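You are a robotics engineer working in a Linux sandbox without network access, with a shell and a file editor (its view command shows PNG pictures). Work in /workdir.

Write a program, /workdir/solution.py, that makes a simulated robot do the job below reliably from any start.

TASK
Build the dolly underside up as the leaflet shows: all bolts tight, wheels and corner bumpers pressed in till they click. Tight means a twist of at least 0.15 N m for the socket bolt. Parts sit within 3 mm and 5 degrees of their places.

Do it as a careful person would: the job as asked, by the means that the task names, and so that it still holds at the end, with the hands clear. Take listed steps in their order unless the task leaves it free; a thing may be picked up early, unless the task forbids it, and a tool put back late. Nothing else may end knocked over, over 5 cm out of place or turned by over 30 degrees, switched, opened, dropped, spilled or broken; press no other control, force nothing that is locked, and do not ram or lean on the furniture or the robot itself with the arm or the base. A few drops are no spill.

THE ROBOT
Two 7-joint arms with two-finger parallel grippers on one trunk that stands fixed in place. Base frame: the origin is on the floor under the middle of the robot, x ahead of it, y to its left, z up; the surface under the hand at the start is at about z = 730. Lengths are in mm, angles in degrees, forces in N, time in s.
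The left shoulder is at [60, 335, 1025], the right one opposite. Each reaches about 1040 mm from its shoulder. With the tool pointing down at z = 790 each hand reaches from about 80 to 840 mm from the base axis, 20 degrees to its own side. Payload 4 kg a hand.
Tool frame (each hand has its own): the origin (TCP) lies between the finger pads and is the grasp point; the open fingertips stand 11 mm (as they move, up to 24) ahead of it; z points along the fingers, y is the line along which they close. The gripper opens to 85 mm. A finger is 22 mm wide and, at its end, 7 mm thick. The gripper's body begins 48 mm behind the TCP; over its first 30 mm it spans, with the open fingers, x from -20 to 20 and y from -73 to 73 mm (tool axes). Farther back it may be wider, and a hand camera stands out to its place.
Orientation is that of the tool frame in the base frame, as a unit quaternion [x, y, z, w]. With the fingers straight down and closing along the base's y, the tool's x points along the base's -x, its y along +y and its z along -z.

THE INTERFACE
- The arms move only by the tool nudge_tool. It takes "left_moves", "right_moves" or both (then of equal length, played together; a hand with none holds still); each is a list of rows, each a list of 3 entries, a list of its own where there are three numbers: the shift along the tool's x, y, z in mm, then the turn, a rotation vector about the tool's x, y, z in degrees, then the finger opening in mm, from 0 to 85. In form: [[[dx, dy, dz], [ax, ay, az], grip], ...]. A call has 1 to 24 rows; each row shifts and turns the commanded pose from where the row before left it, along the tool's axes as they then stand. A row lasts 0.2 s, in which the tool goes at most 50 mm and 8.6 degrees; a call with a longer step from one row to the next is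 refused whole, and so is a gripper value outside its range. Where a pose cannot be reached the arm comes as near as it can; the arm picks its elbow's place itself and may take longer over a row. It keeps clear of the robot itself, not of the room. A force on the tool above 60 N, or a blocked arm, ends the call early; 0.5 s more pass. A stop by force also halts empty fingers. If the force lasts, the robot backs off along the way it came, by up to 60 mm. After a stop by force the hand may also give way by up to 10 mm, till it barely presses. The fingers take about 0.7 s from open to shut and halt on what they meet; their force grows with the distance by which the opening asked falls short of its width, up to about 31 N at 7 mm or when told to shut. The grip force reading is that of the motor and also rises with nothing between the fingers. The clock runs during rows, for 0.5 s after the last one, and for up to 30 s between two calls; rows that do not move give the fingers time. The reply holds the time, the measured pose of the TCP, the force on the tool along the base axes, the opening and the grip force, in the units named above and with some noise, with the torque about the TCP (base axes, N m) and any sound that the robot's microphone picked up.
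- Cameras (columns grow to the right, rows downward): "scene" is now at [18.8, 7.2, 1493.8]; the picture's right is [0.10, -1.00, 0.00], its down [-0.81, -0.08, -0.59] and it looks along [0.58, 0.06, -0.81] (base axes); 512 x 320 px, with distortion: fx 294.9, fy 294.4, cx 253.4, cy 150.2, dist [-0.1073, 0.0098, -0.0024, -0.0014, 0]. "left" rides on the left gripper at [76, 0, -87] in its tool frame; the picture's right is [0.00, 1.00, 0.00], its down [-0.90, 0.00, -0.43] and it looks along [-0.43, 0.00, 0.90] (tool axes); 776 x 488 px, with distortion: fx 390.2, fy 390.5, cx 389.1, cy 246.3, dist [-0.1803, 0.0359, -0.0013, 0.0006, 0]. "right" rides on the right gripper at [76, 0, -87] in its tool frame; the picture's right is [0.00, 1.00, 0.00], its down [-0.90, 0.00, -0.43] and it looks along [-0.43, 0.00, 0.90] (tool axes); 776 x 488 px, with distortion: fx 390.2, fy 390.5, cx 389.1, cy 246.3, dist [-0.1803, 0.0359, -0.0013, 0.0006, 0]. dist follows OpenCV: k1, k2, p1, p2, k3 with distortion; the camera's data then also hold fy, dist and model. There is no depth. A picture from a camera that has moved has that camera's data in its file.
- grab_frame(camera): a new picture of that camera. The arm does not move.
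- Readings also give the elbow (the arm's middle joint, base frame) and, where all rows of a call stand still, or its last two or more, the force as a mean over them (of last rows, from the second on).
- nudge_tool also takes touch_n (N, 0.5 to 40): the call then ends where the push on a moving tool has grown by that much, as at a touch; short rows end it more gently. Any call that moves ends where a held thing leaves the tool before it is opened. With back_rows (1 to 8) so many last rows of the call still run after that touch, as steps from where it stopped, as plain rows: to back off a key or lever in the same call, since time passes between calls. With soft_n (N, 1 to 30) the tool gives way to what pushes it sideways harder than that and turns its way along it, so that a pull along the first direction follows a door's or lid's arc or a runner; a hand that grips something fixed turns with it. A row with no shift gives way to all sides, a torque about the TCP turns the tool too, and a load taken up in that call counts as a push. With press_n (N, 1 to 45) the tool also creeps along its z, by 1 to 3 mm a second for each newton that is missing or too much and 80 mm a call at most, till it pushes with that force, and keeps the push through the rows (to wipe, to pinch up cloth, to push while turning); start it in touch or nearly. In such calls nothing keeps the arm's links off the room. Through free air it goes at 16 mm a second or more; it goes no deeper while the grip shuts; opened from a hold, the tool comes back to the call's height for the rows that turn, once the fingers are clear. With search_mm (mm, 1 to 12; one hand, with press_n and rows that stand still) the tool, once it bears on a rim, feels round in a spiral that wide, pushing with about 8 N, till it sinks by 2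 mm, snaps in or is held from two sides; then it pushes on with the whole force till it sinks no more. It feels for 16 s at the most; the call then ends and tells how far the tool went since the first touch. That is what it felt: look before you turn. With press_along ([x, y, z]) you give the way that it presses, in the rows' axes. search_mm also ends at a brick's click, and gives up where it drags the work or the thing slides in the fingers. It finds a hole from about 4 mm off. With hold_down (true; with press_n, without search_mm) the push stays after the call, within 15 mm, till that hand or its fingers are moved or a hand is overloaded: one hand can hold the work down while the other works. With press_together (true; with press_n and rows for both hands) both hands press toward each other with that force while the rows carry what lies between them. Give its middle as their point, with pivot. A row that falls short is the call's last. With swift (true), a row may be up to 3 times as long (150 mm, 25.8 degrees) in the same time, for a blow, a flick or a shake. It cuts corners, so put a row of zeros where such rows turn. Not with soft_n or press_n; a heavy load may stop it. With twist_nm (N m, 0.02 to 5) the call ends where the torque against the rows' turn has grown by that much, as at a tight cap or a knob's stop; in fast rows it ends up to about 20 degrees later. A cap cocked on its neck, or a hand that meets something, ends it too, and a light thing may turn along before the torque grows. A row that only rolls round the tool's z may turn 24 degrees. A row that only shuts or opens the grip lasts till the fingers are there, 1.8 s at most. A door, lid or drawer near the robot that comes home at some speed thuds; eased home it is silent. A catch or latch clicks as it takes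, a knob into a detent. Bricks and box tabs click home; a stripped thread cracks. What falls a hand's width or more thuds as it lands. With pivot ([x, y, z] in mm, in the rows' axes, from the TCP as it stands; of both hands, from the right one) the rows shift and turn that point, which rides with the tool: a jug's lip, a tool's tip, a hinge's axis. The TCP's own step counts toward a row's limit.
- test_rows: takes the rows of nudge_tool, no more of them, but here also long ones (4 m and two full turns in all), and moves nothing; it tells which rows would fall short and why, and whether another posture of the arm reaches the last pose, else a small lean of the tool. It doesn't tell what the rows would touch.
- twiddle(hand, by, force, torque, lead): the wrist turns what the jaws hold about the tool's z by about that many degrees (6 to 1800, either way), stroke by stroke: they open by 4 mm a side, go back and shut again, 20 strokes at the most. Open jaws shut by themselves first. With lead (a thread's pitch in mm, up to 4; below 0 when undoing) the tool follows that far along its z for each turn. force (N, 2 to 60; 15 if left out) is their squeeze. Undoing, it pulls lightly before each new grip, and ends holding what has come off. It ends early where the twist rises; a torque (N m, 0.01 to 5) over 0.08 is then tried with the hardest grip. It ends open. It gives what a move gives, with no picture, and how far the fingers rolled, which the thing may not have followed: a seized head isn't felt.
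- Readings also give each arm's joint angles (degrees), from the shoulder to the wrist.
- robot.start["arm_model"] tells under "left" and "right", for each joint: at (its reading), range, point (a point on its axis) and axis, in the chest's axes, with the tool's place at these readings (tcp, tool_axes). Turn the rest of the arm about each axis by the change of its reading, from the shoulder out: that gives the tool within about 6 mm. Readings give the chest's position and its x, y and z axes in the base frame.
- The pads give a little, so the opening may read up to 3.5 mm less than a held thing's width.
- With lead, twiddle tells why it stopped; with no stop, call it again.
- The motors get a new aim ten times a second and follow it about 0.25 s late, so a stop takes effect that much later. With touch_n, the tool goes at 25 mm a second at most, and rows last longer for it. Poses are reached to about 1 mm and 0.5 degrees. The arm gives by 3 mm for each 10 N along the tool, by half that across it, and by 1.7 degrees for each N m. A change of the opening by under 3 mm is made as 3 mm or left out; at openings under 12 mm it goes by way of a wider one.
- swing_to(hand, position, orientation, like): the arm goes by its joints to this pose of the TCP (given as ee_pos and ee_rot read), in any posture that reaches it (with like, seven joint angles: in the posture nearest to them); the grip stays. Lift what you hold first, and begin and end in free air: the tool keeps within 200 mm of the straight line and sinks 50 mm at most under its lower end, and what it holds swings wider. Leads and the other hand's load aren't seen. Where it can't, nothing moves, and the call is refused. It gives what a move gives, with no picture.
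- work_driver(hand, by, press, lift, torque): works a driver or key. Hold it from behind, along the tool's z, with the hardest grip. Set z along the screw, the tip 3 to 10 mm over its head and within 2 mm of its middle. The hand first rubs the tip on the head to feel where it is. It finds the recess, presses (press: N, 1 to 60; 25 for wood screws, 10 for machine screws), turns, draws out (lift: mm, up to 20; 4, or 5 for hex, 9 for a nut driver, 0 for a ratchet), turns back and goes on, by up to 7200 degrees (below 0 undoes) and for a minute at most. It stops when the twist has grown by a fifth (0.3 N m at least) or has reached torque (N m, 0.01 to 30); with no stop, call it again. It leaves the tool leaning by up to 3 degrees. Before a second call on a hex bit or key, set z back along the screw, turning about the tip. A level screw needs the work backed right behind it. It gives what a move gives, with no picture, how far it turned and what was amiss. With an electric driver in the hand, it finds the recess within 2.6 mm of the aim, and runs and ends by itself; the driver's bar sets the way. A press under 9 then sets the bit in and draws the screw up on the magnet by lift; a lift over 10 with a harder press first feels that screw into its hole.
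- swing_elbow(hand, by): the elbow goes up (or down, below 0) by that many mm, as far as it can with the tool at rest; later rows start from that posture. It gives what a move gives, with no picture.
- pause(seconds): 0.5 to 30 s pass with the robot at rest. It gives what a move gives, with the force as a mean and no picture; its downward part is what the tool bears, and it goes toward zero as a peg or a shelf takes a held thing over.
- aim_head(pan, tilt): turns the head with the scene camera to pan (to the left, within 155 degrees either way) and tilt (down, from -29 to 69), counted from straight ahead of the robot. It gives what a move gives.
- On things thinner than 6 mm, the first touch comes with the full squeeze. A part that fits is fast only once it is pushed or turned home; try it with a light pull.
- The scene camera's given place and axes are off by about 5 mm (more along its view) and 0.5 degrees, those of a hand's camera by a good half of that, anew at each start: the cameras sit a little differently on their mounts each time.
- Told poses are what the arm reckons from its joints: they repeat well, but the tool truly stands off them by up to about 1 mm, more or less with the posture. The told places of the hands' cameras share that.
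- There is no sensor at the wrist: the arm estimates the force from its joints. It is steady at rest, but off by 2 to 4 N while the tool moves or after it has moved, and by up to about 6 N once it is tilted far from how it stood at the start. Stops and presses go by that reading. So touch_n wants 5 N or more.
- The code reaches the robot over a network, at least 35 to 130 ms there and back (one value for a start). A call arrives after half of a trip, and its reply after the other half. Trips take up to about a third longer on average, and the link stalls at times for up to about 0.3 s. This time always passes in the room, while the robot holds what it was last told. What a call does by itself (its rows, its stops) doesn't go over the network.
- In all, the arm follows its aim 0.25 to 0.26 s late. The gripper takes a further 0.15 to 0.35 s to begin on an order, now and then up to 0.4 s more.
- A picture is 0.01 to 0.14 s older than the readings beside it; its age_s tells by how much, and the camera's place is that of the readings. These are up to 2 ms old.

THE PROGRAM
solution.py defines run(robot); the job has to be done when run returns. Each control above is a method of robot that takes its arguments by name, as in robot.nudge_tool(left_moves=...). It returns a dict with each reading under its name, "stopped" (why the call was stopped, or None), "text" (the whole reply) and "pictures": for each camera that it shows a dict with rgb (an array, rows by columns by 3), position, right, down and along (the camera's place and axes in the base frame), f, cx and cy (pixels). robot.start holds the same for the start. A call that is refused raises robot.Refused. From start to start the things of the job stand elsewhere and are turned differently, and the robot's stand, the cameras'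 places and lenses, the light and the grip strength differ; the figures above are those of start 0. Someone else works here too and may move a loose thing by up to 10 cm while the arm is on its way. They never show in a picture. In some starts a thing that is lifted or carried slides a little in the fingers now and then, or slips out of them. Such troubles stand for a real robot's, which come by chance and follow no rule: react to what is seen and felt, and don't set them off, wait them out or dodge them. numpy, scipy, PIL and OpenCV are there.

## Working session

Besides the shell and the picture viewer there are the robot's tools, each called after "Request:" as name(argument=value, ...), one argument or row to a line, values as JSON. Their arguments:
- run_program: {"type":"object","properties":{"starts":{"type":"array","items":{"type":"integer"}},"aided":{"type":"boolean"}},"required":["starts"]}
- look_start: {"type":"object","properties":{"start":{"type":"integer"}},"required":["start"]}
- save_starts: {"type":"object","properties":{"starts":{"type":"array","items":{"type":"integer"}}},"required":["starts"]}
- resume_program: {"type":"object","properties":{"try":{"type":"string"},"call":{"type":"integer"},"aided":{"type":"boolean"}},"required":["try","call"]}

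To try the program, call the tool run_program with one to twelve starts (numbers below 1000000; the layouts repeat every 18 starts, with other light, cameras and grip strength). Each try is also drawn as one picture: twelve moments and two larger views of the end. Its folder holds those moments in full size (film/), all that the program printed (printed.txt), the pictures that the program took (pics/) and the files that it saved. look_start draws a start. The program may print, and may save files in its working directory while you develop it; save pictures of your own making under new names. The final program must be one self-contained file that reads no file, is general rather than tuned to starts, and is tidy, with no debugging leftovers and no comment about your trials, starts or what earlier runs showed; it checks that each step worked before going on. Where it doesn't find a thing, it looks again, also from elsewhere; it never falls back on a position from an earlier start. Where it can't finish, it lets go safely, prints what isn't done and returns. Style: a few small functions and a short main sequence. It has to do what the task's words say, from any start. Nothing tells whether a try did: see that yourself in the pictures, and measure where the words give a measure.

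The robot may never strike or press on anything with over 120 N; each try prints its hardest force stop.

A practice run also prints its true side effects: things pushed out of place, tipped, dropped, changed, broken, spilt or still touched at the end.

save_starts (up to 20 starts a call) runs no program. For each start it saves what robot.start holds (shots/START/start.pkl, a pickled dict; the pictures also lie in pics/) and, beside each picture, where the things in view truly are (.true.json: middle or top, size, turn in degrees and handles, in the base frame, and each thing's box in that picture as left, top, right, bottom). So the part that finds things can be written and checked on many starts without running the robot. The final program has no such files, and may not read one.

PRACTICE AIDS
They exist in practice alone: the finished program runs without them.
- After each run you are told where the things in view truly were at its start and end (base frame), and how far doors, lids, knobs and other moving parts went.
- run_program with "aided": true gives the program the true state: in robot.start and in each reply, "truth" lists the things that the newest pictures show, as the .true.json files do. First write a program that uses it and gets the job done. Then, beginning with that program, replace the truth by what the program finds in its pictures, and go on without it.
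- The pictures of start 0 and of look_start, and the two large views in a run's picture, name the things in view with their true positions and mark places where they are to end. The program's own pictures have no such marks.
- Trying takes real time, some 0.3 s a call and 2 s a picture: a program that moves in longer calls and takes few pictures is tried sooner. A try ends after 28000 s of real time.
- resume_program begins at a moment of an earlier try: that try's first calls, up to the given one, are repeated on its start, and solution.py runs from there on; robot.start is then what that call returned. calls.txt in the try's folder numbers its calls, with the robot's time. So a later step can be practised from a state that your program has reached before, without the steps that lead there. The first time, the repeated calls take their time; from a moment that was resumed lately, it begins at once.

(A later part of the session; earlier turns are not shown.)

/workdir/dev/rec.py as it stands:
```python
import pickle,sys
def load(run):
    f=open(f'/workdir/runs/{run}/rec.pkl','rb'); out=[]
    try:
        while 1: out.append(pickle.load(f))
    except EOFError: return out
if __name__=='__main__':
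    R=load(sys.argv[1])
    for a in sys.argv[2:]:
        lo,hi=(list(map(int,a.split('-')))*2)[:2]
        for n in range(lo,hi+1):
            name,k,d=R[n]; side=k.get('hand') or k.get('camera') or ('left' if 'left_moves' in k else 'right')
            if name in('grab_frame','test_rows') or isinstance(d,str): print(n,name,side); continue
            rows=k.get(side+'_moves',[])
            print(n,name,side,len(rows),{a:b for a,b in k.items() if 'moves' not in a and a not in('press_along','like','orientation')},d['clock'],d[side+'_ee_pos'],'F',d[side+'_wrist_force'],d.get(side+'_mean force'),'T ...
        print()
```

Request:
run_program(
  starts=[57,66,67,68,69,70,71,72,73,74,75,76],
  aided=false,
)

```text
start 57: the program ran to its end; ended at 2424 s after 1294 calls; force stops 0; side effects: none; picture: runs/028_start57/film.png
truly, at the start (base frame, mm): castor fork middle [364.0, -29.0, 764.0], turned 143.0 degrees; castor fork middle [393.0, 255.0, 764.0], turned -32.0 degrees; castor fork middle [632.0, 223.0, 764.0], turned 14.0 degrees; castor fork middle [642.0, 300.0, 764.0], turned 165.0 degrees; socket bolt middle [358.0, -108.0, 747.0], turned 43.0 degrees; castor wheel middle [340.0, 460.0, 749.0], turned -16.0 degrees; corner bumper middle [381.0, -455.0, 748.0], turned 119.0 degrees; socket bolt middle [374.0, -386.0, 747.0], turned 98.0 degrees; castor wheel middle [442.0, 462.0, 754.0], turned 107.0 degrees; corner bumper middle [366.0, -322.0, 750.0], turned 101.0 degrees; socket bolt middle [348.0, 61.0, 747.0], turned 175.0 degrees; castor wheel middle [548.0, 460.0, 749.0], turned 93.0 degrees; corner bumper middle [589.0, -434.0, 750.0], turned -51.0 degrees; socket bolt middle [345.0, -274.0, 747.0], turned 175.0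 degrees; castor wheel middle [690.0, 416.0, 749.0], turned -2.0 degrees; corner bumper middle [518.0, -403.0, 750.0], turned -132.0 degrees
truly, at the end (base frame, mm): castor fork middle [478.0, 85.0, 777.0], turned -90.0 degrees; castor fork middle [594.0, -87.0, 777.0], turned 90.0 degrees; castor fork middle [593.0, 86.0, 777.0], turned -90.0 degrees; castor fork middle [478.0, -87.0, 777.0], turned 91.0 degrees; castor wheel middle [478.0, -106.0, 789.0], turned -90.0 degrees; corner bumper middle [381.0, -458.0, 747.0], turned 112.0 degrees; castor wheel middle [593.0, 105.0, 789.0], turned -91.0 degrees; corner bumper middle [366.0, -322.0, 750.0], turned 101.0 degrees; castor wheel middle [594.0, -106.0, 789.0], turned -94.0 degrees; corner bumper middle [589.0, -434.0, 750.0], turned -51.0 degrees; castor wheel middle [717.0, 228.0, 747.0], turned 148.0 degrees; corner bumper middle [518.0, -403.0, 750.0], turned -132.0 degrees; hex key middle [630.0, -235.0, 805.0], turned -90.0 degrees
fork at corner (1, 1): the fork is not where it was
fork at corner (-1, 1): the fork is not in its seat
bolt at corner (-1, -1): the part did not come up
wheel at corner (1, 1): stopped in row 19 (left hand): the held thing left the tool; the commanded pose is now the measured one
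wheel at corner (-1, 1): no wheel can be got at
wheel at corner (-1, 1): no wheel can be got at
wheel at corner (-1, 1): no wheel can be got at
wheel at corner (-1, 1): no wheel can be got at
wheel at corner (-1, 1): no wheel can be got at
wheel at corner (-1, 1): no wheel can be got at
wheel at corner (-1, 1): no wheel can be got at
wheel at corner (-1, 1): no wheel can be got at
Not done: wheel at corner (-1, 1), bumper at corner (1, -1), bumper at corner (1, 1), bumper at corner (-1, -1), bumper at corner (-1, 1)
clock 2424 calls 1294 cpu 290 real 3283

start 66: the program ran to its end; ended at 1787 s after 738 calls; force stops 0; side effects: none; picture: runs/028_start66/film.png
truly, at the start (base frame, mm): castor fork middle [292.0, 311.0, 764.0], turned 142.0 degrees; castor fork middle [413.0, 568.0, 758.0], turned -180.0 degrees; castor fork middle [498.0, 366.0, 764.0], turned -96.0 degrees; castor fork middle [672.0, 378.0, 758.0], turned 41.0 degrees; socket bolt middle [371.0, -80.0, 747.0], turned 26.0 degrees; castor wheel middle [299.0, 200.0, 759.0], turned 126.0 degrees; corner bumper middle [291.0, -244.0, 750.0], turned -130.0 degrees; socket bolt middle [413.0, -341.0, 747.0], turned 126.0 degrees; castor wheel middle [403.0, 418.0, 759.0], turned -75.0 degrees; corner bumper middle [297.0, -160.0, 750.0], turned -135.0 degrees; socket bolt middle [282.0, -87.0, 747.0], turned 7.0 degrees; castor wheel middle [503.0, 563.0, 753.0], turned -141.0 degrees; corner bumper middle [477.0, -335.0, 750.0], turned -45.0 degrees; socket bolt middle [422.0, -179.0, 747.0], turned 150.0 degrees; castor wheel middle [624.0, 525.0, 759.0], turned 83.0 degrees; corner bumper middle [431.0, -263.0, 750.0], turned 28.0 degrees
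truly, at the end (base frame, mm): castor fork middle [544.0, 186.0, 777.0], turned -90.0 degrees; castor fork middle [428.0, 14.0, 777.0], turned 90.0 degrees; castor fork middle [544.0, 14.0, 777.0], turned 90.0 degrees; castor fork middle [428.0, 186.0, 777.0], turned -90.0 degrees; castor wheel middle [544.0, 205.0, 789.0], turned 90.0 degrees; corner bumper middle [584.0, 243.0, 768.0], turned 89.0 degrees; castor wheel middle [428.0, 205.0, 789.0], turned 91.0 degrees; corner bumper middle [584.0, -43.0, 768.0], turned -9.0 degrees; socket bolt middle [544.0, 159.0, 756.0], turned -157.0 degrees; castor wheel middle [544.0, -5.0, 789.0], turned -90.0 degrees; corner bumper middle [388.0, -43.0, 768.0], turned 1.0 degrees; castor wheel middle [428.0, -5.0, 789.0], turned -90.0 degrees; corner bumper middle [388.0, 243.0, 768.0], turned -165.0 degrees; hex key middle [580.0, -135.0, 805.0], turned -90.0 degrees
bumper at corner (1, -1): the bumper is not where it was
The dolly is built.
clock 1787 calls 738 cpu 131 real 2784

start 67: the program ran to its end; ended at 1752 s after 684 calls; force stops 0; side effects: none; picture: runs/028_start67/film.png
truly, at the start (base frame, mm): castor fork middle [512.0, 425.0, 764.0], turned -25.0 degrees; castor fork middle [395.0, 258.0, 764.0], turned -110.0 degrees; castor fork middle [598.0, 366.0, 764.0], turned -96.0 degrees; castor fork middle [732.0, 357.0, 764.0], turned -13.0 degrees; socket bolt middle [469.0, -335.0, 747.0], turned 40.0 degrees; castor wheel middle [396.0, 562.0, 754.0], turned 7.0 degrees; corner bumper middle [510.0, -179.0, 750.0], turned -5.0 degrees; socket bolt middle [641.0, -299.0, 747.0], turned 62.0 degrees; castor wheel middle [727.0, 449.0, 759.0], turned -155.0 degrees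; corner bumper middle [414.0, -91.0, 750.0], turned 51.0 degrees; socket bolt middle [429.0, 75.0, 747.0], turned 69.0 degrees; castor wheel middle [391.0, 475.0, 759.0], turned -99.0 degrees; corner bumper middle [408.0, -219.0, 750.0], turned -84.0 degrees; socket bolt middle [642.0, -246.0, 747.0], turned 28.0 degrees; castor wheel middle [477.0, 560.0, 749.0], turned 172.0 degrees; corner bumper middle [414.0, -331.0, 750.0], turned -117.0 degrees
truly, at the end (base frame, mm): castor fork middle [645.0, 185.0, 777.0], turned -90.0 degrees; castor fork middle [529.0, 14.0, 777.0], turned 90.0 degrees; castor fork middle [645.0, 13.0, 777.0], turned 90.0 degrees; castor fork middle [529.0, 185.0, 777.0], turned -90.0 degrees; castor wheel middle [645.0, -6.0, 789.0], turned 90.0 degrees; corner bumper middle [684.0, -43.0, 768.0], turned -32.0 degrees; castor wheel middle [645.0, 204.0, 789.0], turned 90.0 degrees; corner bumper middle [488.0, -43.0, 768.0], turned -1.0 degrees; socket bolt middle [528.0, 41.0, 756.0], turned 72.0 degrees; castor wheel middle [529.0, 204.0, 789.0], turned -90.0 degrees; corner bumper middle [684.0, 243.0, 768.0], turned -57.0 degrees; castor wheel middle [529.0, -5.0, 789.0], turned -90.0 degrees; corner bumper middle [488.0, 243.0, 768.0], turned 77.0 degrees
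The dolly is built.
clock 1752 calls 684 cpu 115 real 2754

start 68: the program ran to its end; ended at 1761 s after 758 calls; force stops 0; side effects: dolly wheel3 is still touched; picture: runs/028_start68/film.png
truly, at the start (base frame, mm): castor fork middle [447.0, 270.0, 764.0], turned 2.0 degrees; castor fork middle [367.0, 101.0, 764.0], turned -123.0 degrees; castor fork middle [548.0, 316.0, 764.0], turned -96.0 degrees; castor fork middle [652.0, 334.0, 764.0], turned 81.0 degrees; socket bolt middle [388.0, -254.0, 747.0], turned 76.0 degrees; castor wheel middle [391.0, 475.0, 759.0], turned 170.0 degrees; corner bumper middle [467.0, -406.0, 748.0], turned -95.0 degrees; socket bolt middle [368.0, -346.0, 747.0], turned 32.0 degrees; castor wheel middle [366.0, 206.0, 759.0], turned 77.0 degrees; corner bumper middle [326.0, -77.0, 750.0], turned -13.0 degrees; socket bolt middle [418.0, -275.0, 747.0], turned -49.0 degrees; castor wheel middle [466.0, 376.0, 759.0], turned -41.0 degrees; corner bumper middle [519.0, -399.0, 750.0], turned 86.0 degrees; socket bolt middle [330.0, -306.0, 747.0], turned 45.0 degrees; castor wheel middle [480.0, 489.0, 759.0], turned -127.0 degrees; corner bumper middle [342.0, -147.0, 750.0], turned -37.0 degrees
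truly, at the end (base frame, mm): castor fork middle [478.0, -37.0, 777.0], turned 90.0 degrees; castor fork middle [478.0, 135.0, 777.0], turned -90.0 degrees; castor fork middle [593.0, -37.0, 777.0], turned 90.0 degrees; castor fork middle [594.0, 135.0, 777.0], turned -90.0 degrees; castor wheel middle [391.0, 475.0, 759.0], turned 170.0 degrees; corner bumper middle [467.0, -408.0, 747.0], turned -96.0 degrees; castor wheel middle [594.0, 154.0, 789.0], turned -90.0 degrees; corner bumper middle [326.0, -77.0, 750.0], turned -13.0 degrees; castor wheel middle [593.0, -56.0, 789.0], turned 89.0 degrees; corner bumper middle [519.0, -399.0, 750.0], turned 86.0 degrees; castor wheel middle [715.0, 560.0, 1117.0], turned 69.0 degrees; corner bumper middle [342.0, -147.0, 750.0], turned -37.0 degrees; hex key middle [630.0, -185.0, 805.0], turned -90.0 degrees
fork at corner (1, -1): the fork is not where it was
wheel at corner (-1, -1): it found no way there; nothing moved
wheel at corner (-1, -1): it found no way there; nothing moved
wheel at corner (-1, -1): it found no way there; nothing moved
wheel at corner (-1, -1): it found no way there; nothing moved
wheel at corner (-1, -1): it found no way there; nothing moved
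wheel at corner (-1, -1): it found no way there; nothing moved
wheel at corner (-1, -1): it found no way there; nothing moved
wheel at corner (-1, -1): it found no way there; nothing moved
Stopped: it found no way there; nothing moved
Not done: wheel at corner (-1, -1), wheel at corner (-1, 1), bumper at corner (1, -1), bumper at corner (1, 1), bumper at corner (-1, -1), bumper at corner (-1, 1)
clock 1760 calls 758 cpu 185 real 2715

start 69: the program ran to its end; ended at 1775 s after 716 calls; force stops 0; side effects: none; picture: runs/028_start69/film.png
truly, at the start (base frame, mm): castor fork middle [347.0, 354.0, 764.0], turned 176.0 degrees; castor fork middle [451.0, 406.0, 764.0], turned 41.0 degrees; castor fork middle [548.0, 366.0, 764.0], turned -96.0 degrees; castor fork middle [650.0, 391.0, 764.0], turned -97.0 degrees; socket bolt middle [378.0, -336.0, 747.0], turned 47.0 degrees; castor wheel middle [357.0, 461.0, 759.0], turned 45.0 degrees; corner bumper middle [478.0, -205.0, 750.0], turned 37.0 degrees; socket bolt middle [388.0, 63.0, 747.0], turned -16.0 degrees; castor wheel middle [613.0, 560.0, 749.0], turned 43.0 degrees; corner bumper middle [377.0, 9.0, 750.0], turned -72.0 degrees; socket bolt middle [357.0, -38.0, 747.0], turned -166.0 degrees; castor wheel middle [371.0, 563.0, 753.0], turned 160.0 degrees; corner bumper middle [366.0, -177.0, 750.0], turned -156.0 degrees; socket bolt middle [483.0, -86.0, 747.0], turned 1.0 degrees; castor wheel middle [466.0, 318.0, 759.0], turned -172.0 degrees; corner bumper middle [349.0, -116.0, 750.0], turned -125.0 degrees
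truly, at the end (base frame, mm): castor fork middle [478.0, 187.0, 777.0], turned -90.0 degrees; castor fork middle [478.0, 14.0, 777.0], turned 90.0 degrees; castor fork middle [595.0, 186.0, 777.0], turned -90.0 degrees; castor fork middle [593.0, 14.0, 777.0], turned 90.0 degrees; castor wheel middle [478.0, 206.0, 789.0], turned 90.0 degrees; corner bumper middle [634.0, -43.0, 768.0], turned -15.0 degrees; socket bolt middle [478.0, 41.0, 756.0], turned 162.0 degrees; castor wheel middle [593.0, -5.0, 789.0], turned 90.0 degrees; corner bumper middle [438.0, 243.0, 768.0], turned -15.0 degrees; castor wheel middle [595.0, 205.0, 789.0], turned -90.0 degrees; corner bumper middle [438.0, -43.0, 768.0], turned 18.0 degrees; socket bolt middle [478.0, 159.0, 756.0], turned -53.0 degrees; castor wheel middle [478.0, -5.0, 789.0], turned 89.0 degrees; corner bumper middle [634.0, 243.0, 768.0], turned -135.0 degrees
The dolly is built.
clock 1775 calls 716 cpu 137 real 2853

start 70: the program ran to its end; ended at 1911 s after 841 calls; force stops 0; side effects: none; picture: runs/028_start70/film.png
truly, at the start (base frame, mm): castor fork middle [328.0, 342.0, 764.0], turned 38.0 degrees; castor fork middle [275.0, 171.0, 764.0], turned -87.0 degrees; castor fork middle [683.0, 426.0, 752.0], turned -19.0 degrees; castor fork middle [553.0, 401.0, 764.0], turned 97.0 degrees; socket bolt middle [318.0, -259.0, 747.0], turned 68.0 degrees; castor wheel middle [279.0, 517.0, 759.0], turned 81.0 degrees; corner bumper middle [353.0, -165.0, 750.0], turned -172.0 degrees; socket bolt middle [296.0, 39.0, 747.0], turned 134.0 degrees; castor wheel middle [456.0, 560.0, 749.0], turned -168.0 degrees; corner bumper middle [313.0, -316.0, 750.0], turned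 -156.0 degrees; castor wheel middle [565.0, 486.0, 759.0], turned -142.0 degrees; corner bumper middle [540.0, -291.0, 750.0], turned -32.0 degrees; socket bolt middle [417.0, -315.0, 747.0], turned -4.0 degrees; castor wheel middle [320.0, 439.0, 759.0], turned -138.0 degrees; corner bumper middle [378.0, -234.0, 750.0], turned -75.0 degrees; dolly deck middle [485.0, 100.0, 758.0], turned -90.0 degrees
truly, at the end (base frame, mm): castor fork middle [428.0, 185.0, 777.0], turned -90.0 degrees; castor fork middle [428.0, 14.0, 777.0], turned 90.0 degrees; castor fork middle [544.0, 13.0, 777.0], turned 90.0 degrees; castor fork middle [544.0, 185.0, 777.0], turned -90.0 degrees; socket bolt middle [428.0, 159.0, 756.0], turned -114.0 degrees; castor wheel middle [544.0, 204.0, 789.0], turned -90.0 degrees; corner bumper middle [388.0, -43.0, 768.0], turned 74.0 degrees; castor wheel middle [544.0, -6.0, 789.0], turned -90.0 degrees; corner bumper middle [388.0, 243.0, 768.0], turned -31.0 degrees; castor wheel middle [428.0, 204.0, 789.0], turned -90.0 degrees; corner bumper middle [584.0, -43.0, 768.0], turned 134.0 degrees; castor wheel middle [428.0, -5.0, 789.0], turned 90.0 degrees; corner bumper middle [584.0, 243.0, 768.0], turned -82.0 degrees; hex key middle [581.0, -135.0, 805.0], turned -90.0 degrees
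fork at corner (1, -1): the fork is not where it was
bolt at corner (-1, -1): the bolt is not in its hole
The dolly is built.
clock 1911 calls 841 cpu 205 real 2896

start 71: the program ran to its end; ended at 2030 s after 826 calls; force stops 0; side effects: none; picture: runs/028_start71/film.png
truly, at the start (base frame, mm): castor fork middle [339.0, 464.0, 761.0], turned 68.0 degrees; castor fork middle [473.0, 266.0, 764.0], turned -82.0 degrees; castor fork middle [548.0, 266.0, 764.0], turned -96.0 degrees; castor fork middle [695.0, 251.0, 761.0], turned -10.0 degrees; socket bolt middle [306.0, -90.0, 742.0], turned 174.0 degrees; castor wheel middle [332.0, 158.0, 759.0], turned -13.0 degrees; corner bumper middle [422.0, -458.0, 746.0], turned 62.0 degrees; socket bolt middle [491.0, -182.0, 747.0], turned 1.0 degrees; castor wheel middle [332.0, 367.0, 759.0], turned 178.0 degrees; corner bumper middle [550.0, -460.0, 746.0], turned 8.0 degrees; socket bolt middle [363.0, -230.0, 747.0], turned 36.0 degrees; castor wheel middle [546.0, 430.0, 759.0], turned 83.0 degrees; corner bumper middle [344.0, -331.0, 750.0], turned -71.0 degrees; socket bolt middle [369.0, -389.0, 747.0], turned -94.0 degrees; castor wheel middle [655.0, 362.0, 759.0], turned -49.0 degrees; corner bumper middle [348.0, -162.0, 750.0], turned 18.0 degrees
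truly, at the end (base frame, mm): castor fork middle [478.0, -86.0, 777.0], turned 90.0 degrees; castor fork middle [594.0, 86.0, 777.0], turned -90.0 degrees; castor fork middle [594.0, -86.0, 777.0], turned 90.0 degrees; castor fork middle [478.0, 87.0, 777.0], turned -90.0 degrees; castor wheel middle [594.0, 105.0, 789.0], turned -91.0 degrees; corner bumper middle [634.0, -143.0, 768.0], turned 90.0 degrees; castor wheel middle [478.0, -105.0, 789.0], turned 90.0 degrees; corner bumper middle [438.0, -143.0, 768.0], turned -17.0 degrees; castor wheel middle [594.0, -105.0, 789.0], turned -88.0 degrees; corner bumper middle [438.0, 143.0, 768.0], turned 21.0 degrees; socket bolt middle [594.0, 59.0, 756.0], turned -120.0 degrees; castor wheel middle [478.0, 106.0, 789.0], turned -90.0 degrees; corner bumper middle [634.0, 143.0, 768.0], turned 16.0 degrees; hex key middle [630.0, -235.0, 805.0], turned -90.0 degrees
bumper at corner (1, -1): the bumper is not where it was
The dolly is built.
clock 2030 calls 826 cpu 152 real 3016

start 72: the program ran to its end; ended at 1929 s after 761 calls; force stops 0; side effects: none; picture: runs/028_start72/film.png
truly, at the start (base frame, mm): castor fork middle [415.0, 92.0, 764.0], turned 24.0 degrees; castor fork middle [373.0, 207.0, 764.0], turned -92.0 degrees; castor fork middle [680.0, 336.0, 764.0], turned -165.0 degrees; castor fork middle [773.0, 322.0, 752.0], turned 87.0 degrees; socket bolt middle [510.0, -406.0, 741.0], turned -141.0 degrees; castor wheel middle [692.0, 465.0, 759.0], turned 12.0 degrees; corner bumper middle [385.0, -217.0, 750.0], turned 158.0 degrees; socket bolt middle [503.0, -329.0, 747.0], turned 99.0 degrees; castor wheel middle [518.0, 484.0, 759.0], turned 113.0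 degrees; corner bumper middle [382.0, -31.0, 750.0], turned -9.0 degrees; socket bolt middle [399.0, -311.0, 747.0], turned 3.0 degrees; castor wheel middle [449.0, 289.0, 759.0], turned 3.0 degrees; corner bumper middle [608.0, -296.0, 750.0], turned 159.0 degrees; socket bolt middle [443.0, -220.0, 747.0], turned 39.0 degrees; castor wheel middle [374.0, 294.0, 759.0], turned -54.0 degrees; corner bumper middle [394.0, -130.0, 750.0], turned 83.0 degrees
truly, at the end (base frame, mm): castor fork middle [644.0, -37.0, 777.0], turned 90.0 degrees; castor fork middle [528.0, -36.0, 777.0], turned 90.0 degrees; castor fork middle [644.0, 135.0, 777.0], turned -90.0 degrees; castor fork middle [529.0, 135.0, 777.0], turned -90.0 degrees; socket bolt middle [528.0, 108.0, 756.0], turned -50.0 degrees; castor wheel middle [529.0, 154.0, 789.0], turned 90.0 degrees; corner bumper middle [488.0, 192.0, 768.0], turned 131.0 degrees; castor wheel middle [644.0, -56.0, 789.0], turned 89.0 degrees; corner bumper middle [684.0, 192.0, 768.0], turned 18.0 degrees; castor wheel middle [528.0, -55.0, 789.0], turned -89.0 degrees; corner bumper middle [684.0, -94.0, 768.0], turned 119.0 degrees; castor wheel middle [644.0, 154.0, 789.0], turned 90.0 degrees; corner bumper middle [488.0, -94.0, 768.0], turned 85.0 degrees
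The dolly is built.
clock 1929 calls 761 cpu 130 real 2970

start 73: the program ran to its end; ended at 1765 s after 670 calls; force stops 0; side effects: none; picture: runs/028_start73/film.png
truly, at the start (base frame, mm): castor fork middle [499.0, 390.0, 764.0], turned -35.0 degrees; castor fork middle [483.0, 499.0, 764.0], turned -95.0 degrees; castor fork middle [856.0, 374.0, 752.0], turned -92.0 degrees; castor fork middle [716.0, 321.0, 764.0], turned -130.0 degrees; socket bolt middle [546.0, -201.0, 747.0], turned -22.0 degrees; castor wheel middle [469.0, 291.0, 759.0], turned -72.0 degrees; corner bumper middle [486.0, -67.0, 750.0], turned 117.0 degrees; socket bolt middle [493.0, 115.0, 747.0], turned 118.0 degrees; castor wheel middle [638.0, 523.0, 759.0], turned 49.0 degrees; corner bumper middle [647.0, -261.0, 750.0], turned 24.0 degrees; socket bolt middle [476.0, -225.0, 747.0], turned 69.0 degrees; castor wheel middle [530.0, 217.0, 759.0], turned 77.0 degrees; corner bumper middle [682.0, -328.0, 750.0], turned 178.0 degrees; socket bolt middle [511.0, 144.0, 747.0], turned -39.0 degrees; castor wheel middle [840.0, 525.0, 749.0], turned -156.0 degrees; corner bumper middle [486.0, -1.0, 750.0], turned 62.0 degrees
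truly, at the end (base frame, mm): castor fork middle [628.0, 14.0, 777.0], turned 91.0 degrees; castor fork middle [745.0, 186.0, 777.0], turned -90.0 degrees; castor fork middle [628.0, 186.0, 777.0], turned -90.0 degrees; castor fork middle [745.0, 14.0, 777.0], turned 90.0 degrees; castor wheel middle [745.0, -5.0, 789.0], turned 90.0 degrees; corner bumper middle [588.0, 244.0, 768.0], turned -126.0 degrees; socket bolt middle [628.0, 160.0, 756.0], turned 149.0 degrees; castor wheel middle [628.0, 205.0, 789.0], turned -91.0 degrees; corner bumper middle [784.0, -43.0, 768.0], turned -99.0 degrees; castor wheel middle [745.0, 205.0, 789.0], turned -90.0 degrees; corner bumper middle [588.0, -42.0, 768.0], turned 119.0 degrees; castor wheel middle [629.0, -5.0, 789.0], turned 90.0 degrees; corner bumper middle [784.0, 243.0, 768.0], turned -1.0 degrees
The dolly is built.
clock 1765 calls 670 cpu 113 real 2680

start 74: the program ran to its end; ended at 279 s after 259 calls; force stops 0; side effects: dolly fork1 is still touched; picture: runs/028_start74/film.png
truly, at the start (base frame, mm): castor fork middle [523.0, 422.0, 764.0], turned -118.0 degrees; castor fork middle [825.0, 530.0, 764.0], turned 111.0 degrees; castor fork middle [698.0, 366.0, 764.0], turned -96.0 degrees; castor fork middle [790.0, 335.0, 764.0], turned 31.0 degrees; socket bolt middle [545.0, 27.0, 747.0], turned 3.0 degrees; castor wheel middle [482.0, 198.0, 759.0], turned -37.0 degrees; corner bumper middle [508.0, -237.0, 750.0], turned -20.0 degrees; socket bolt middle [634.0, -140.0, 747.0], turned 100.0 degrees; castor wheel middle [722.0, 561.0, 749.0], turned 98.0 degrees; corner bumper middle [485.0, -70.0, 750.0], turned 148.0 degrees; socket bolt middle [532.0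, -144.0, 747.0], turned 164.0 degrees; castor wheel middle [588.0, 328.0, 759.0], turned 72.0 degrees; corner bumper middle [607.0, -196.0, 750.0], turned -144.0 degrees; socket bolt middle [541.0, 157.0, 747.0], turned 75.0 degrees; castor wheel middle [548.0, 519.0, 759.0], turned -14.0 degrees; corner bumper middle [494.0, -295.0, 750.0], turned 10.0 degrees
truly, at the end (base frame, mm): castor fork middle [744.0, 186.0, 777.0], turned -90.0 degrees; castor fork middle [595.0, -197.0, 1269.0], turned 1.0 degrees; castor fork middle [744.0, 14.0, 777.0], turned 90.0 degrees; castor fork middle [628.0, 14.0, 777.0], turned 90.0 degrees; castor wheel middle [482.0, 198.0, 759.0], turned -37.0 degrees; corner bumper middle [508.0, -237.0, 750.0], turned -20.0 degrees; socket bolt middle [634.0, -140.0, 747.0], turned 100.0 degrees; castor wheel middle [722.0, 561.0, 749.0], turned 98.0 degrees; corner bumper middle [485.0, -70.0, 750.0], turned 148.0 degrees; socket bolt middle [532.0, -144.0, 747.0], turned 164.0 degrees; castor wheel middle [588.0, 328.0, 759.0], turned 72.0 degrees; corner bumper middle [607.0, -196.0, 750.0], turned -144.0 degrees; castor wheel middle [548.0, 519.0, 759.0], turned -14.0 degrees; corner bumper middle [494.0, -295.0, 750.0], turned 10.0 degrees
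fork at corner (-1, 1): it found no way there; nothing moved
fork at corner (-1, 1): it found no way there; nothing moved
fork at corner (-1, 1): it found no way there; nothing moved
fork at corner (-1, 1): it found no way there; nothing moved
fork at corner (-1, 1): it found no way there; nothing moved
fork at corner (-1, 1): it found no way there; nothing moved
fork at corner (-1, 1): it found no way there; nothing moved
fork at corner (-1, 1): it found no way there; nothing moved
Stopped: it found no way there; nothing moved
Not done: fork at corner (-1, 1), bolt at corner (1, -1), bolt at corner (1, 1), bolt at corner (-1, -1), bolt at corner (-1, 1), wheel at corner (1, -1), wheel at corner (1, 1), wheel at corner (-1, -1), wheel at corner (-1, 1), bumper at corner (1, -1), bumper at corner (1, 1), bumper at corner (-1, -1), bumper at corner (-1, 1)
clock 278 calls 259 cpu 44 real 523

start 75: the program ran to its end; ended at 1862 s after 816 calls; force stops 0; side effects: none; picture: runs/028_start75/film.png
truly, at the start (base frame, mm): castor fork middle [364.0, -29.0, 764.0], turned 143.0 degrees; castor fork middle [393.0, 255.0, 764.0], turned -32.0 degrees; castor fork middle [632.0, 223.0, 764.0], turned 14.0 degrees; castor fork middle [642.0, 300.0, 764.0], turned 165.0 degrees; socket bolt middle [358.0, -108.0, 747.0], turned 43.0 degrees; castor wheel middle [340.0, 460.0, 749.0], turned -16.0 degrees; corner bumper middle [381.0, -455.0, 748.0], turned 119.0 degrees; socket bolt middle [374.0, -386.0, 747.0], turned 98.0 degrees; castor wheel middle [442.0, 462.0, 754.0], turned 107.0 degrees; corner bumper middle [366.0, -322.0, 750.0], turned 101.0 degrees; socket bolt middle [348.0, 61.0, 747.0], turned 175.0 degrees; castor wheel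 middle [548.0, 460.0, 749.0], turned 93.0 degrees; corner bumper middle [589.0, -434.0, 750.0], turned -51.0 degrees; socket bolt middle [345.0, -274.0, 747.0], turned 175.0 degrees; castor wheel middle [690.0, 416.0, 749.0], turned -2.0 degrees; corner bumper middle [518.0, -403.0, 750.0], turned -132.0 degrees
truly, at the end (base frame, mm): castor fork middle [478.0, 86.0, 777.0], turned -91.0 degrees; castor fork middle [594.0, -86.0, 777.0], turned 90.0 degrees; castor fork middle [594.0, 86.0, 777.0], turned -90.0 degrees; castor fork middle [477.0, -86.0, 777.0], turned 90.0 degrees; castor wheel middle [478.0, 105.0, 789.0], turned -90.0 degrees; corner bumper middle [437.0, -143.0, 768.0], turned 90.0 degrees; socket bolt middle [478.0, -59.0, 756.0], turned 82.0 degrees; castor wheel middle [477.0, -105.0, 789.0], turned -91.0 degrees; corner bumper middle [438.0, 143.0, 768.0], turned 179.0 degrees; castor wheel middle [594.0, -105.0, 789.0], turned -91.0 degrees; corner bumper middle [634.0, 142.0, 768.0], turned 165.0 degrees; socket bolt middle [478.0, 59.0, 756.0], turned -164.0 degrees; castor wheel middle [594.0, 105.0, 789.0], turned 74.0 degrees; corner bumper middle [633.0, -144.0, 768.0], turned -180.0 degrees; hex key middle [630.0, -235.0, 805.0], turned -90.0 degrees
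bolt at corner (-1, -1): stopped in row 4 (left hand): the held thing left the tool; the commanded pose is now the measured one
wheel at corner (-1, -1): stopped in row 12 (left hand): the held thing left the tool; the commanded pose is now the measured one
The dolly is built.
clock 1862 calls 816 cpu 150 real 2778

start 76: the program ran to its end; ended at 1834 s after 793 calls; force stops 0; side effects: none; picture: runs/028_start76/film.png
truly, at the start (base frame, mm): castor fork middle [343.0, 407.0, 764.0], turned 88.0 degrees; castor fork middle [466.0, 370.0, 764.0], turned -61.0 degrees; castor fork middle [548.0, 416.0, 764.0], turned -96.0 degrees; castor fork middle [662.0, 467.0, 764.0], turned 9.0 degrees; socket bolt middle [352.0, -163.0, 747.0], turned -12.0 degrees; castor wheel middle [329.0, 295.0, 759.0], turned 82.0 degrees; corner bumper middle [501.0, -235.0, 750.0], turned -43.0 degrees; socket bolt middle [583.0, -215.0, 747.0], turned 107.0 degrees; castor wheel middle [522.0, 610.0, 749.0], turned 88.0 degrees; corner bumper middle [512.0, -137.0, 750.0], turned -173.0 degrees; socket bolt middle [399.0, 8.0, 747.0], turned 86.0 degrees; castor wheel middle [324.0, 539.0, 759.0], turned -25.0 degrees; corner bumper middle [366.0, -230.0, 750.0], turned 103.0 degrees; socket bolt middle [404.0, 202.0, 747.0], turned 107.0 degrees; castor wheel middle [648.0, 546.0, 759.0], turned -136.0 degrees; corner bumper middle [438.0, -305.0, 748.0], turned -160.0 degrees
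truly, at the end (base frame, mm): castor fork middle [478.0, 236.0, 777.0], turned -90.0 degrees; castor fork middle [478.0, 64.0, 777.0], turned 90.0 degrees; castor fork middle [594.0, 64.0, 777.0], turned 90.0 degrees; castor fork middle [594.0, 236.0, 777.0], turned -90.0 degrees; castor wheel middle [594.0, 255.0, 789.0], turned -91.0 degrees; corner bumper middle [438.0, 7.0, 768.0], turned -107.0 degrees; socket bolt middle [594.0, 209.0, 756.0], turned 179.0 degrees; castor wheel middle [594.0, 45.0, 789.0], turned 90.0 degrees; corner bumper middle [634.0, 293.0, 768.0], turned 178.0 degrees; castor wheel middle [478.0, 45.0, 789.0], turned -89.0 degrees; corner bumper middle [634.0, 7.0, 768.0], turned 28.0 degrees; castor wheel middle [478.0, 255.0, 789.0], turned -90.0 degrees; corner bumper middle [438.0, 293.0, 768.0], turned 90.0 degrees
wheel at corner (-1, -1): the wheel has shifted too far in the hand
The dolly is built.
clock 1834 calls 793 cpu 175 real 2787
```

```bash
cd /workdir; cat > dev/sw.py <<'E'
import sys; sys.path.insert(0,'/workdir/dev')
from rec import load
import numpy as np
def show(run,side,lo,hi):
    R=load(run); print(run)
    for m in range(lo,min(hi,len(R))):
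        n,k,r=R[m]
        if isinstance(r,str): print(m,n,{a:np.round(b,1).tolist() for a,b in k.items() if a!='hand'},r)
        elif n=='test_rows':
            if 'every' not in r['text']: print(m,n,r['text'][:200])
        elif n!='grab_frame' and (side+'_moves' in k or k.get('hand')==side): print(m,n,len(k.get(side+'_moves',[])),{a:np.round(b).tolist() for a,b in k.items() if a in('like',)},r.get('clock'),r.get(side+'_ee_pos'),r.get(side+'_ee_rot'),r.get(side+'_joint angles'),r.get(side+'_grip_width'),r.get('stopped'))
if __name__=='__main__': show(sys.argv[1],sys.argv[2],int(sys.argv[3]),int(sys.argv[4]))
E
for r in 68 74; do grep -m1 -B8 REFUSED runs/028_start$r/log.txt | cut -c1-220; done; grep -c swing_to runs/028_start*/log.txt; grep -c REFUSED runs/028_start*/log.txt
```

```text
[596 1619]  < choose Plan(left 4.6 at [479.5 489.9 757.9] tilt 45>45 w50 hold [ 0.   0.  12.7] to [477.  -54.8 789.1])
[596 1619]  > examine wheel [479.5 489.9 757.9]/0 left [477.9 498.7 766.9] 50
[602 1624]   < identify (1.16,[480.  488.7 760.1]/0)
[602 1624]  < examine [480.  488.7 760.1]/0
[602 1624]  > pick Plan(left 4.7 at [480.  488.7 760.1] tilt 45>45 w50 hold [ 0.   0.  12.7] to [477.  -54.8 789.1])
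[608 1634]  < pick w 50.0 miss [0.2 0.  0.5]
[608 1634]  > put_in Plan(left 4.7 at [480.  488.7 760.1] tilt 45>45 w50 hold [ 0.   0.  12.7] to [477.  -54.8 789.1]) wheel (-1,-1)
[608 1634]   > take_aim Plan(left 4.7 at [480.  488.7 760.1] tilt 45>45 w50 hold [ 0.   0.  12.7] to [477.  -54.8 789.1]) wheel (-1,-1)
[613 1647]    REFUSED swing_to it found no way there; nothing moved
[138 210] > install fork (-1,1)
[138 210]  < choose Plan(left 10.4 at [825.7 530.3 763.5] tilt 56>55 w27 hold [-27.  -19.   30.6] to [ 711.  -240.4  742.3])
[138 210]  > examine fork [825.7 530.3 763.5]/1 left [823.3 509.1 781.2] 27
[144 218]   < identify (0.88,[826.3 530.7 763.4]/0)
[144 218]  < examine [826.3 530.7 763.4]/0
[144 218]  > pick Plan(left 7.2 at [826.3 530.7 763.4] tilt 55>55 w27 hold [-27.  -19.   30.6] to [ 711.  -240.4  742.3])
[150 227]  < pick w 27.5 miss [-0.7  0.  -0.2]
[150 227]  > lay_down left [ 711.  -240.4  742.3]
[155 236]   REFUSED swing_to it found no way there; nothing moved
runs/028_start57/log.txt:4
runs/028_start66/log.txt:3
runs/028_start67/log.txt:4
runs/028_start68/log.txt:123
runs/028_start69/log.txt:3
runs/028_start70/log.txt:3
runs/028_start71/log.txt:6
runs/028_start72/log.txt:6
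runs/028_start73/log.txt:2
runs/028_start74/log.txt:83
runs/028_start75/log.txt:2
runs/028_start76/log.txt:3
runs/028_start57/log.txt:0
runs/028_start66/log.txt:0
runs/028_start67/log.txt:0
runs/028_start68/log.txt:105
runs/028_start69/log.txt:0
runs/028_start70/log.txt:0
runs/028_start71/log.txt:1
runs/028_start72/log.txt:1
runs/028_start73/log.txt:0
runs/028_start74/log.txt:81
runs/028_start75/log.txt:0
runs/028_start76/log.txt:0
```

```bash
cd /workdir; python dev/sw.py 028_start68 left 607 655 | cut -c1-230 | uniq -f1; python dev/sw.py 028_start74 left 149 190 | cut -c1-230 | uniq -f1
```

```text
028_start68
607 nudge_tool 1 {} 1632.4 [479.9, 498.2, 769.0] [0.669, -0.636, 0.279, 0.265] [-55.1, 63.1, -21.4, 80.1, -16.8, 69.0, 137.4] 50.0 None
608 nudge_tool 6 {} 1634.2 [479.9, 498.5, 788.8] [0.669, -0.636, 0.279, 0.265] [-55.3, 61.0, -21.8, 80.3, -17.0, 70.6, 136.5] 50.0 None
610 nudge_tool 24 {} 1639.9 [472.4, 117.7, 844.4] [0.63, 0.708, 0.092, 0.306] [37.2, 28.3, 11.2, 137.8, -172.7, 23.1, 46.6] 50.0 None
611 nudge_tool 11 {} 1645.8 [468.1, -55.5, 844.0] [0.001, 0.923, 0.003, 0.384] [93.4, 49.4, 45.1, 110.9, -137.3, -12.2, -106.8] 50.0 None
612 nudge_tool 4 {} 1647.2 [468.6, -54.8, 960.8] [-0.002, 0.925, 0.001, 0.381] [88.7, 31.6, 36.4, 105.5, -138.3, -30.8, -93.9] 50.0 None
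613 swing_to {'position': [467.8, -54.9, 960.0], 'like': [31.5, 37.7, -50.4, 104.0, 83.0, 70.7, 59.8], 'orientation': [-0.0, 0.9, 0.0, 0.4]} it found no way there; nothing moved
617 swing_to {'position': [467.8, -54.9, 960.0], 'like': [39.8, 33.1, -36.1, 104.0, 77.7, 62.0, 61.4], 'orientation': [-0.0, 0.9, 0.0, 0.4]} it found no way there; nothing moved
618 swing_to {'position': [467.8, -54.9, 960.0], 'like': [25.8, 43.2, -62.2, 104.0, 87.8, 79.6, 59.0], 'orientation': [-0.0, 0.9, 0.0, 0.4]} it found no way there; nothing moved
619 swing_to {'position': [400.0, 500.0, 1030.0], 'like': [88.7, 31.6, 36.4, 105.5, -138.3, -30.8, -93.9], 'orientation': [-0.3, 0.9, 0.0, 0.0]} it found no way there; nothing moved
622 nudge_tool 13 {} 1651.2 [467.6, -54.6, 1005.0] [-0.002, 0.925, 0.001, 0.381] [87.6, 26.7, 34.0, 102.1, -139.8, -37.7, -88.6] 50.0 None
624 nudge_tool 18 {} 1656.0 [358.7, 4.2, 797.5] [-0.239, 0.893, -0.099, -0.368] [-8.6, 78.6, -69.9, 86.7, -151.2, -67.0, -85.8] 50.0 None
625 nudge_tool 5 {} 1657.6 [358.7, 4.3, 960.5] [-0.239, 0.893, -0.099, -0.368] [-10.0, 66.5, -81.3, 81.4, -159.5, -80.7, -93.0] 50.0 None
626 swing_to {'position': [357.9, 4.3, 960.0], 'like': [1.5, 45.9, -42.0, 82.7, -12.7, 78.9, 116.1], 'orientation': [-0.2, 0.9, -0.1, -0.4]} it found no way there; nothing moved
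630 swing_to {'position': [357.9, 4.3, 960.0], 'like': [8.0, 42.7, -29.0, 82.7, -20.6, 81.0, 123.4], 'orientation': [-0.2, 0.9, -0.1, -0.4]} it found no way there; nothing moved
631 swing_to {'position': [357.9, 4.3, 960.0], 'like': [-3.5, 50.1, -53.6, 82.7, -4.5, 77.8, 108.5], 'orientation': [-0.2, 0.9, -0.1, -0.4]} it found no way there; nothing moved
632 swing_to 0 {'like': [-10.0, 66.0, -81.0, 81.0, -160.0, -81.0, -93.0]} 1661.9 [400.3, 499.8, 1029.6] [-0.341, 0.94, -0.001, -0.003] [-77.8, 44.7, -97.1, 95.4, -136.0, -91.2, -60.9] 50.0 None
633 swing_to 0 {'like': [-78.0, 45.0, -97.0, 95.0, -136.0, -91.0, -61.0]} 1665.3 [700.0, 559.9, 1130.5] [0.0, 0.867, 0.0, 0.499] [-74.1, 60.4, -100.1, 92.1, -91.2, -43.7, -33.7] 49.6 None
634 swing_to {'position': [700.0, 560.0, 1130.0], 'like': [-76.6, 41.8, -80.1, 94.3, 63.1, 21.8, 155.6], 'orientation': [0.0, 0.9, 0.0, 0.5]} it found no way there; nothing moved
637 swing_to {'position': [700.0, 560.0, 1130.0], 'like': [-69.1, 30.3, -58.3, 94.3, 4.6, 11.7, -155.4], 'orientation': [0.0, 0.9, 0.0, 0.5]} it found no way there; nothing moved
638 swing_to {'position': [700.0, 560.0, 1130.0], 'like': [-60.7, 25.5, -43.0, 94.3, -36.4, 14.1, -119.2], 'orientation': [0.0, 0.9, 0.0, 0.5]} it found no way there; nothing moved
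639 swing_to {'position': [700.0, 560.0, 1130.0], 'like': [-74.0, 35.9, -70.3, 94.3, 42.4, 15.2, 171.5], 'orientation': [0.0, 0.9, 0.0, 0.5]} it found no way there; nothing moved
640 nudge_tool 13 {} 1669.1 [699.4, 560.2, 1175.0] [0.0, 0.867, 0.001, 0.499] [-73.4, 57.6, -103.1, 86.7, -97.7, -47.5, -28.1] 49.6 None
641 test_rows left hand would fall short: row 9, 10, 11, 12, 13 (row 9: joint 6, 7 at its end (1 is at the shoulder); short by 29.0 mm and 15.0 degrees; another posture of the arm reaches the last pose)
642 nudge_tool 6 {} 1671.2 [514.4, 560.3, 1174.1] [0.0, 0.867, 0.0, 0.499] [-102.5, 59.2, -122.1, 109.8, -106.0, -49.8, -28.3] 49.6 None
643 swing_to {'position': [357.9, 4.3, 1175.0], 'like': [4.5, 36.2, -44.2, 56.5, -19.9, 107.7, 100.4], 'orientation': [-0.2, 0.9, -0.1, -0.4]} it found no way there; nothing moved
647 swing_to {'position': [357.9, 4.3, 1175.0], 'like': [10.1, 33.7, -30.5, 56.5, -26.6, 109.9, 105.7], 'orientation': [-0.2, 0.9, -0.1, -0.4]} it found no way there; nothing moved
648 swing_to {'position': [357.9, 4.3, 1175.0], 'like': [0.3, 39.3, -56.7, 56.5, -13.0, 106.2, 95.0], 'orientation': [-0.2, 0.9, -0.1, -0.4]} it found no way there; nothing moved
649 swing_to 0 {'like': [-102.0, 59.0, -122.0, 110.0, -106.0, -50.0, -28.0]} 1675.0 [399.5, 499.9, 1030.7] [-0.343, 0.939, -0.001, -0.001] [-79.0, 33.2, -83.7, 95.5, -146.8, -82.0, -48.8] 49.6 None
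650 swing_to 0 {'like': [-79.0, 33.0, -84.0, 96.0, -147.0, -82.0, -49.0]} 1678.7 [700.5, 560.8, 1129.9] [0.001, 0.866, 0.0, 0.501] [-75.5, 47.9, -84.0, 92.2, -108.0, -26.5, -27.9] 49.6 None
651 swing_to {'position': [700.0, 560.0, 1130.0], 'like': [-76.6, 41.8, -80.1, 94.3, 63.1, 21.8, 155.6], 'orientation': [0.0, 0.9, 0.0, 0.5]} it found no way there; nothing moved
654 swing_to {'position': [700.0, 560.0, 1130.0], 'like': [-69.1, 30.3, -58.3, 94.3, 4.6, 11.7, -155.4], 'orientation': [0.0, 0.9, 0.0, 0.5]} it found no way there; nothing moved
028_start74
149 nudge_tool 1 {} 225.5 [824.7, 509.2, 781.4] [0.871, 0.162, 0.456, -0.083] [-19.4, 63.3, -17.0, 86.4, 146.8, 30.5, -143.2] 27.5 None
150 nudge_tool 6 {} 227.3 [824.7, 509.7, 801.5] [0.871, 0.162, 0.456, -0.084] [-19.3, 60.9, -16.7, 86.9, 144.6, 28.8, -141.6] 27.5 None
152 nudge_tool 24 {} 233.3 [692.0, -230.7, 814.1] [-0.626, 0.628, -0.326, -0.328] [22.4, 79.3, -14.4, 33.2, 133.6, -53.4, -88.1] 27.5 None
153 nudge_tool 1 {} 234.1 [691.6, -231.1, 813.8] [-0.626, 0.627, -0.326, -0.328] [22.4, 79.2, -14.5, 33.4, 133.5, -53.2, -88.0] 27.5 None
154 nudge_tool 6 {} 236.0 [664.7, -231.4, 959.7] [-0.626, 0.627, -0.326, -0.328] [23.0, 63.8, -12.9, 41.0, 134.8, -56.5, -96.5] 27.5 None
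155 swing_to {'position': [665.2, -231.4, 960.0], 'like': [18.1, 66.2, -32.6, 39.8, -23.5, 52.6, 75.2], 'orientation': [0.6, -0.6, 0.3, 0.3]} it found no way there; nothing moved
159 swing_to {'position': [665.2, -231.4, 960.0], 'like': [21.0, 64.8, -21.9, 39.8, -35.3, 54.5, 79.4], 'orientation': [0.6, -0.6, 0.3, 0.3]} it found no way there; nothing moved
160 swing_to {'position': [665.2, -231.4, 960.0], 'like': [15.6, 67.9, -43.2, 39.8, -11.4, 51.4, 70.5], 'orientation': [0.6, -0.6, 0.3, 0.3]} it found no way there; nothing moved
161 swing_to {'position': [400.0, 500.0, 1030.0], 'like': [23.0, 63.8, -12.9, 41.0, 134.8, -56.5, -96.5], 'orientation': [-0.3, 0.9, 0.0, 0.0]} it found no way there; nothing moved
164 nudge_tool 13 {} 240.2 [664.2, -232.1, 1005.3] [-0.626, 0.627, -0.326, -0.328] [24.0, 61.6, -10.6, 37.0, 135.1, -60.7, -101.3] 27.5 None
165 test_rows left hand would fall short: row 10, 11, 12, 13, 14 (row 10: joint 5, 7 at its end (1 is at the shoulder); short by 51.0 mm and 30.0 degrees; another posture of the arm reaches the last pose)
166 nudge_tool 1 {} 241.1 [664.3, -232.1, 1004.9] [-0.626, 0.627, -0.326, -0.328] [24.0, 61.7, -10.7, 37.0, 135.1, -60.7, -101.3] 27.5 None
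167 swing_to {'position': [665.2, 368.6, 1005.3], 'like': [-35.0, 61.9, -33.5, 40.9, -23.9, 96.9, 103.9], 'orientation': [0.6, -0.6, 0.3, 0.3]} it found no way there; nothing moved
171 swing_to {'position': [665.2, 368.6, 1005.3], 'like': [-32.0, 60.6, -22.5, 40.9, -32.6, 98.8, 107.4], 'orientation': [0.6, -0.6, 0.3, 0.3]} it found no way there; nothing moved
172 swing_to {'position': [665.2, 368.6, 1005.3], 'like': [-37.6, 63.8, -44.2, 40.9, -15.1, 95.6, 100.1], 'orientation': [0.6, -0.6, 0.3, 0.3]} it found no way there; nothing moved
173 swing_to {'position': [400.0, 500.0, 1030.0], 'like': [24.0, 61.7, -10.7, 37.0, 135.1, -60.7, -101.3], 'orientation': [-0.3, 0.9, 0.0, 0.0]} it found no way there; nothing moved
176 nudge_tool 13 {} 245.1 [664.9, -232.4, 1049.9] [-0.626, 0.627, -0.326, -0.328] [25.0, 60.7, -8.4, 30.6, 135.5, -66.0, -106.9] 27.5 None
177 test_rows left hand would fall short: row 10, 11, 12, 13, 14 (row 10: joint 5, 7 at its end (1 is at the shoulder); short by 45.0 mm and 27.0 degrees; another posture of the arm reaches the last pose)
178 nudge_tool 1 {} 246.1 [664.9, -232.5, 1049.8] [-0.626, 0.627, -0.326, -0.328] [25.0, 60.7, -8.4, 30.6, 135.5, -66.0, -106.9] 27.5 None
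179 swing_to {'position': [665.2, 368.6, 1049.9], 'like': [-33.9, 60.4, -33.4, 35.2, -25.3, 102.0, 99.7], 'orientation': [0.6, -0.6, 0.3, 0.3]} it found no way there; nothing moved
183 swing_to {'position': [665.2, 368.6, 1049.9], 'like': [-31.2, 59.2, -22.4, 35.2, -34.0, 103.7, 102.8], 'orientation': [0.6, -0.6, 0.3, 0.3]} it found no way there; nothing moved
184 swing_to {'position': [665.2, 368.6, 1049.9], 'like': [-36.2, 62.0, -44.2, 35.2, -16.5, 100.8, 96.4], 'orientation': [0.6, -0.6, 0.3, 0.3]} it found no way there; nothing moved
185 swing_to {'position': [400.0, 500.0, 1030.0], 'like': [25.0, 60.7, -8.4, 30.6, 135.5, -66.0, -106.9], 'orientation': [-0.3, 0.9, 0.0, 0.0]} it found no way there; nothing moved
188 nudge_tool 13 {} 250.1 [664.7, -232.8, 1095.3] [-0.626, 0.627, -0.326, -0.328] [26.0, 61.5, -5.9, 20.2, 135.9, -72.8, -113.8] 27.5 None
189 test_rows left hand would fall short: row 11, 12, 13, 14, 15 (row 11: joint 5, 7 at its end (1 is at the shoulder); short by 40.0 mm and 24.0 degrees; another posture of the arm reaches the last pose)
```

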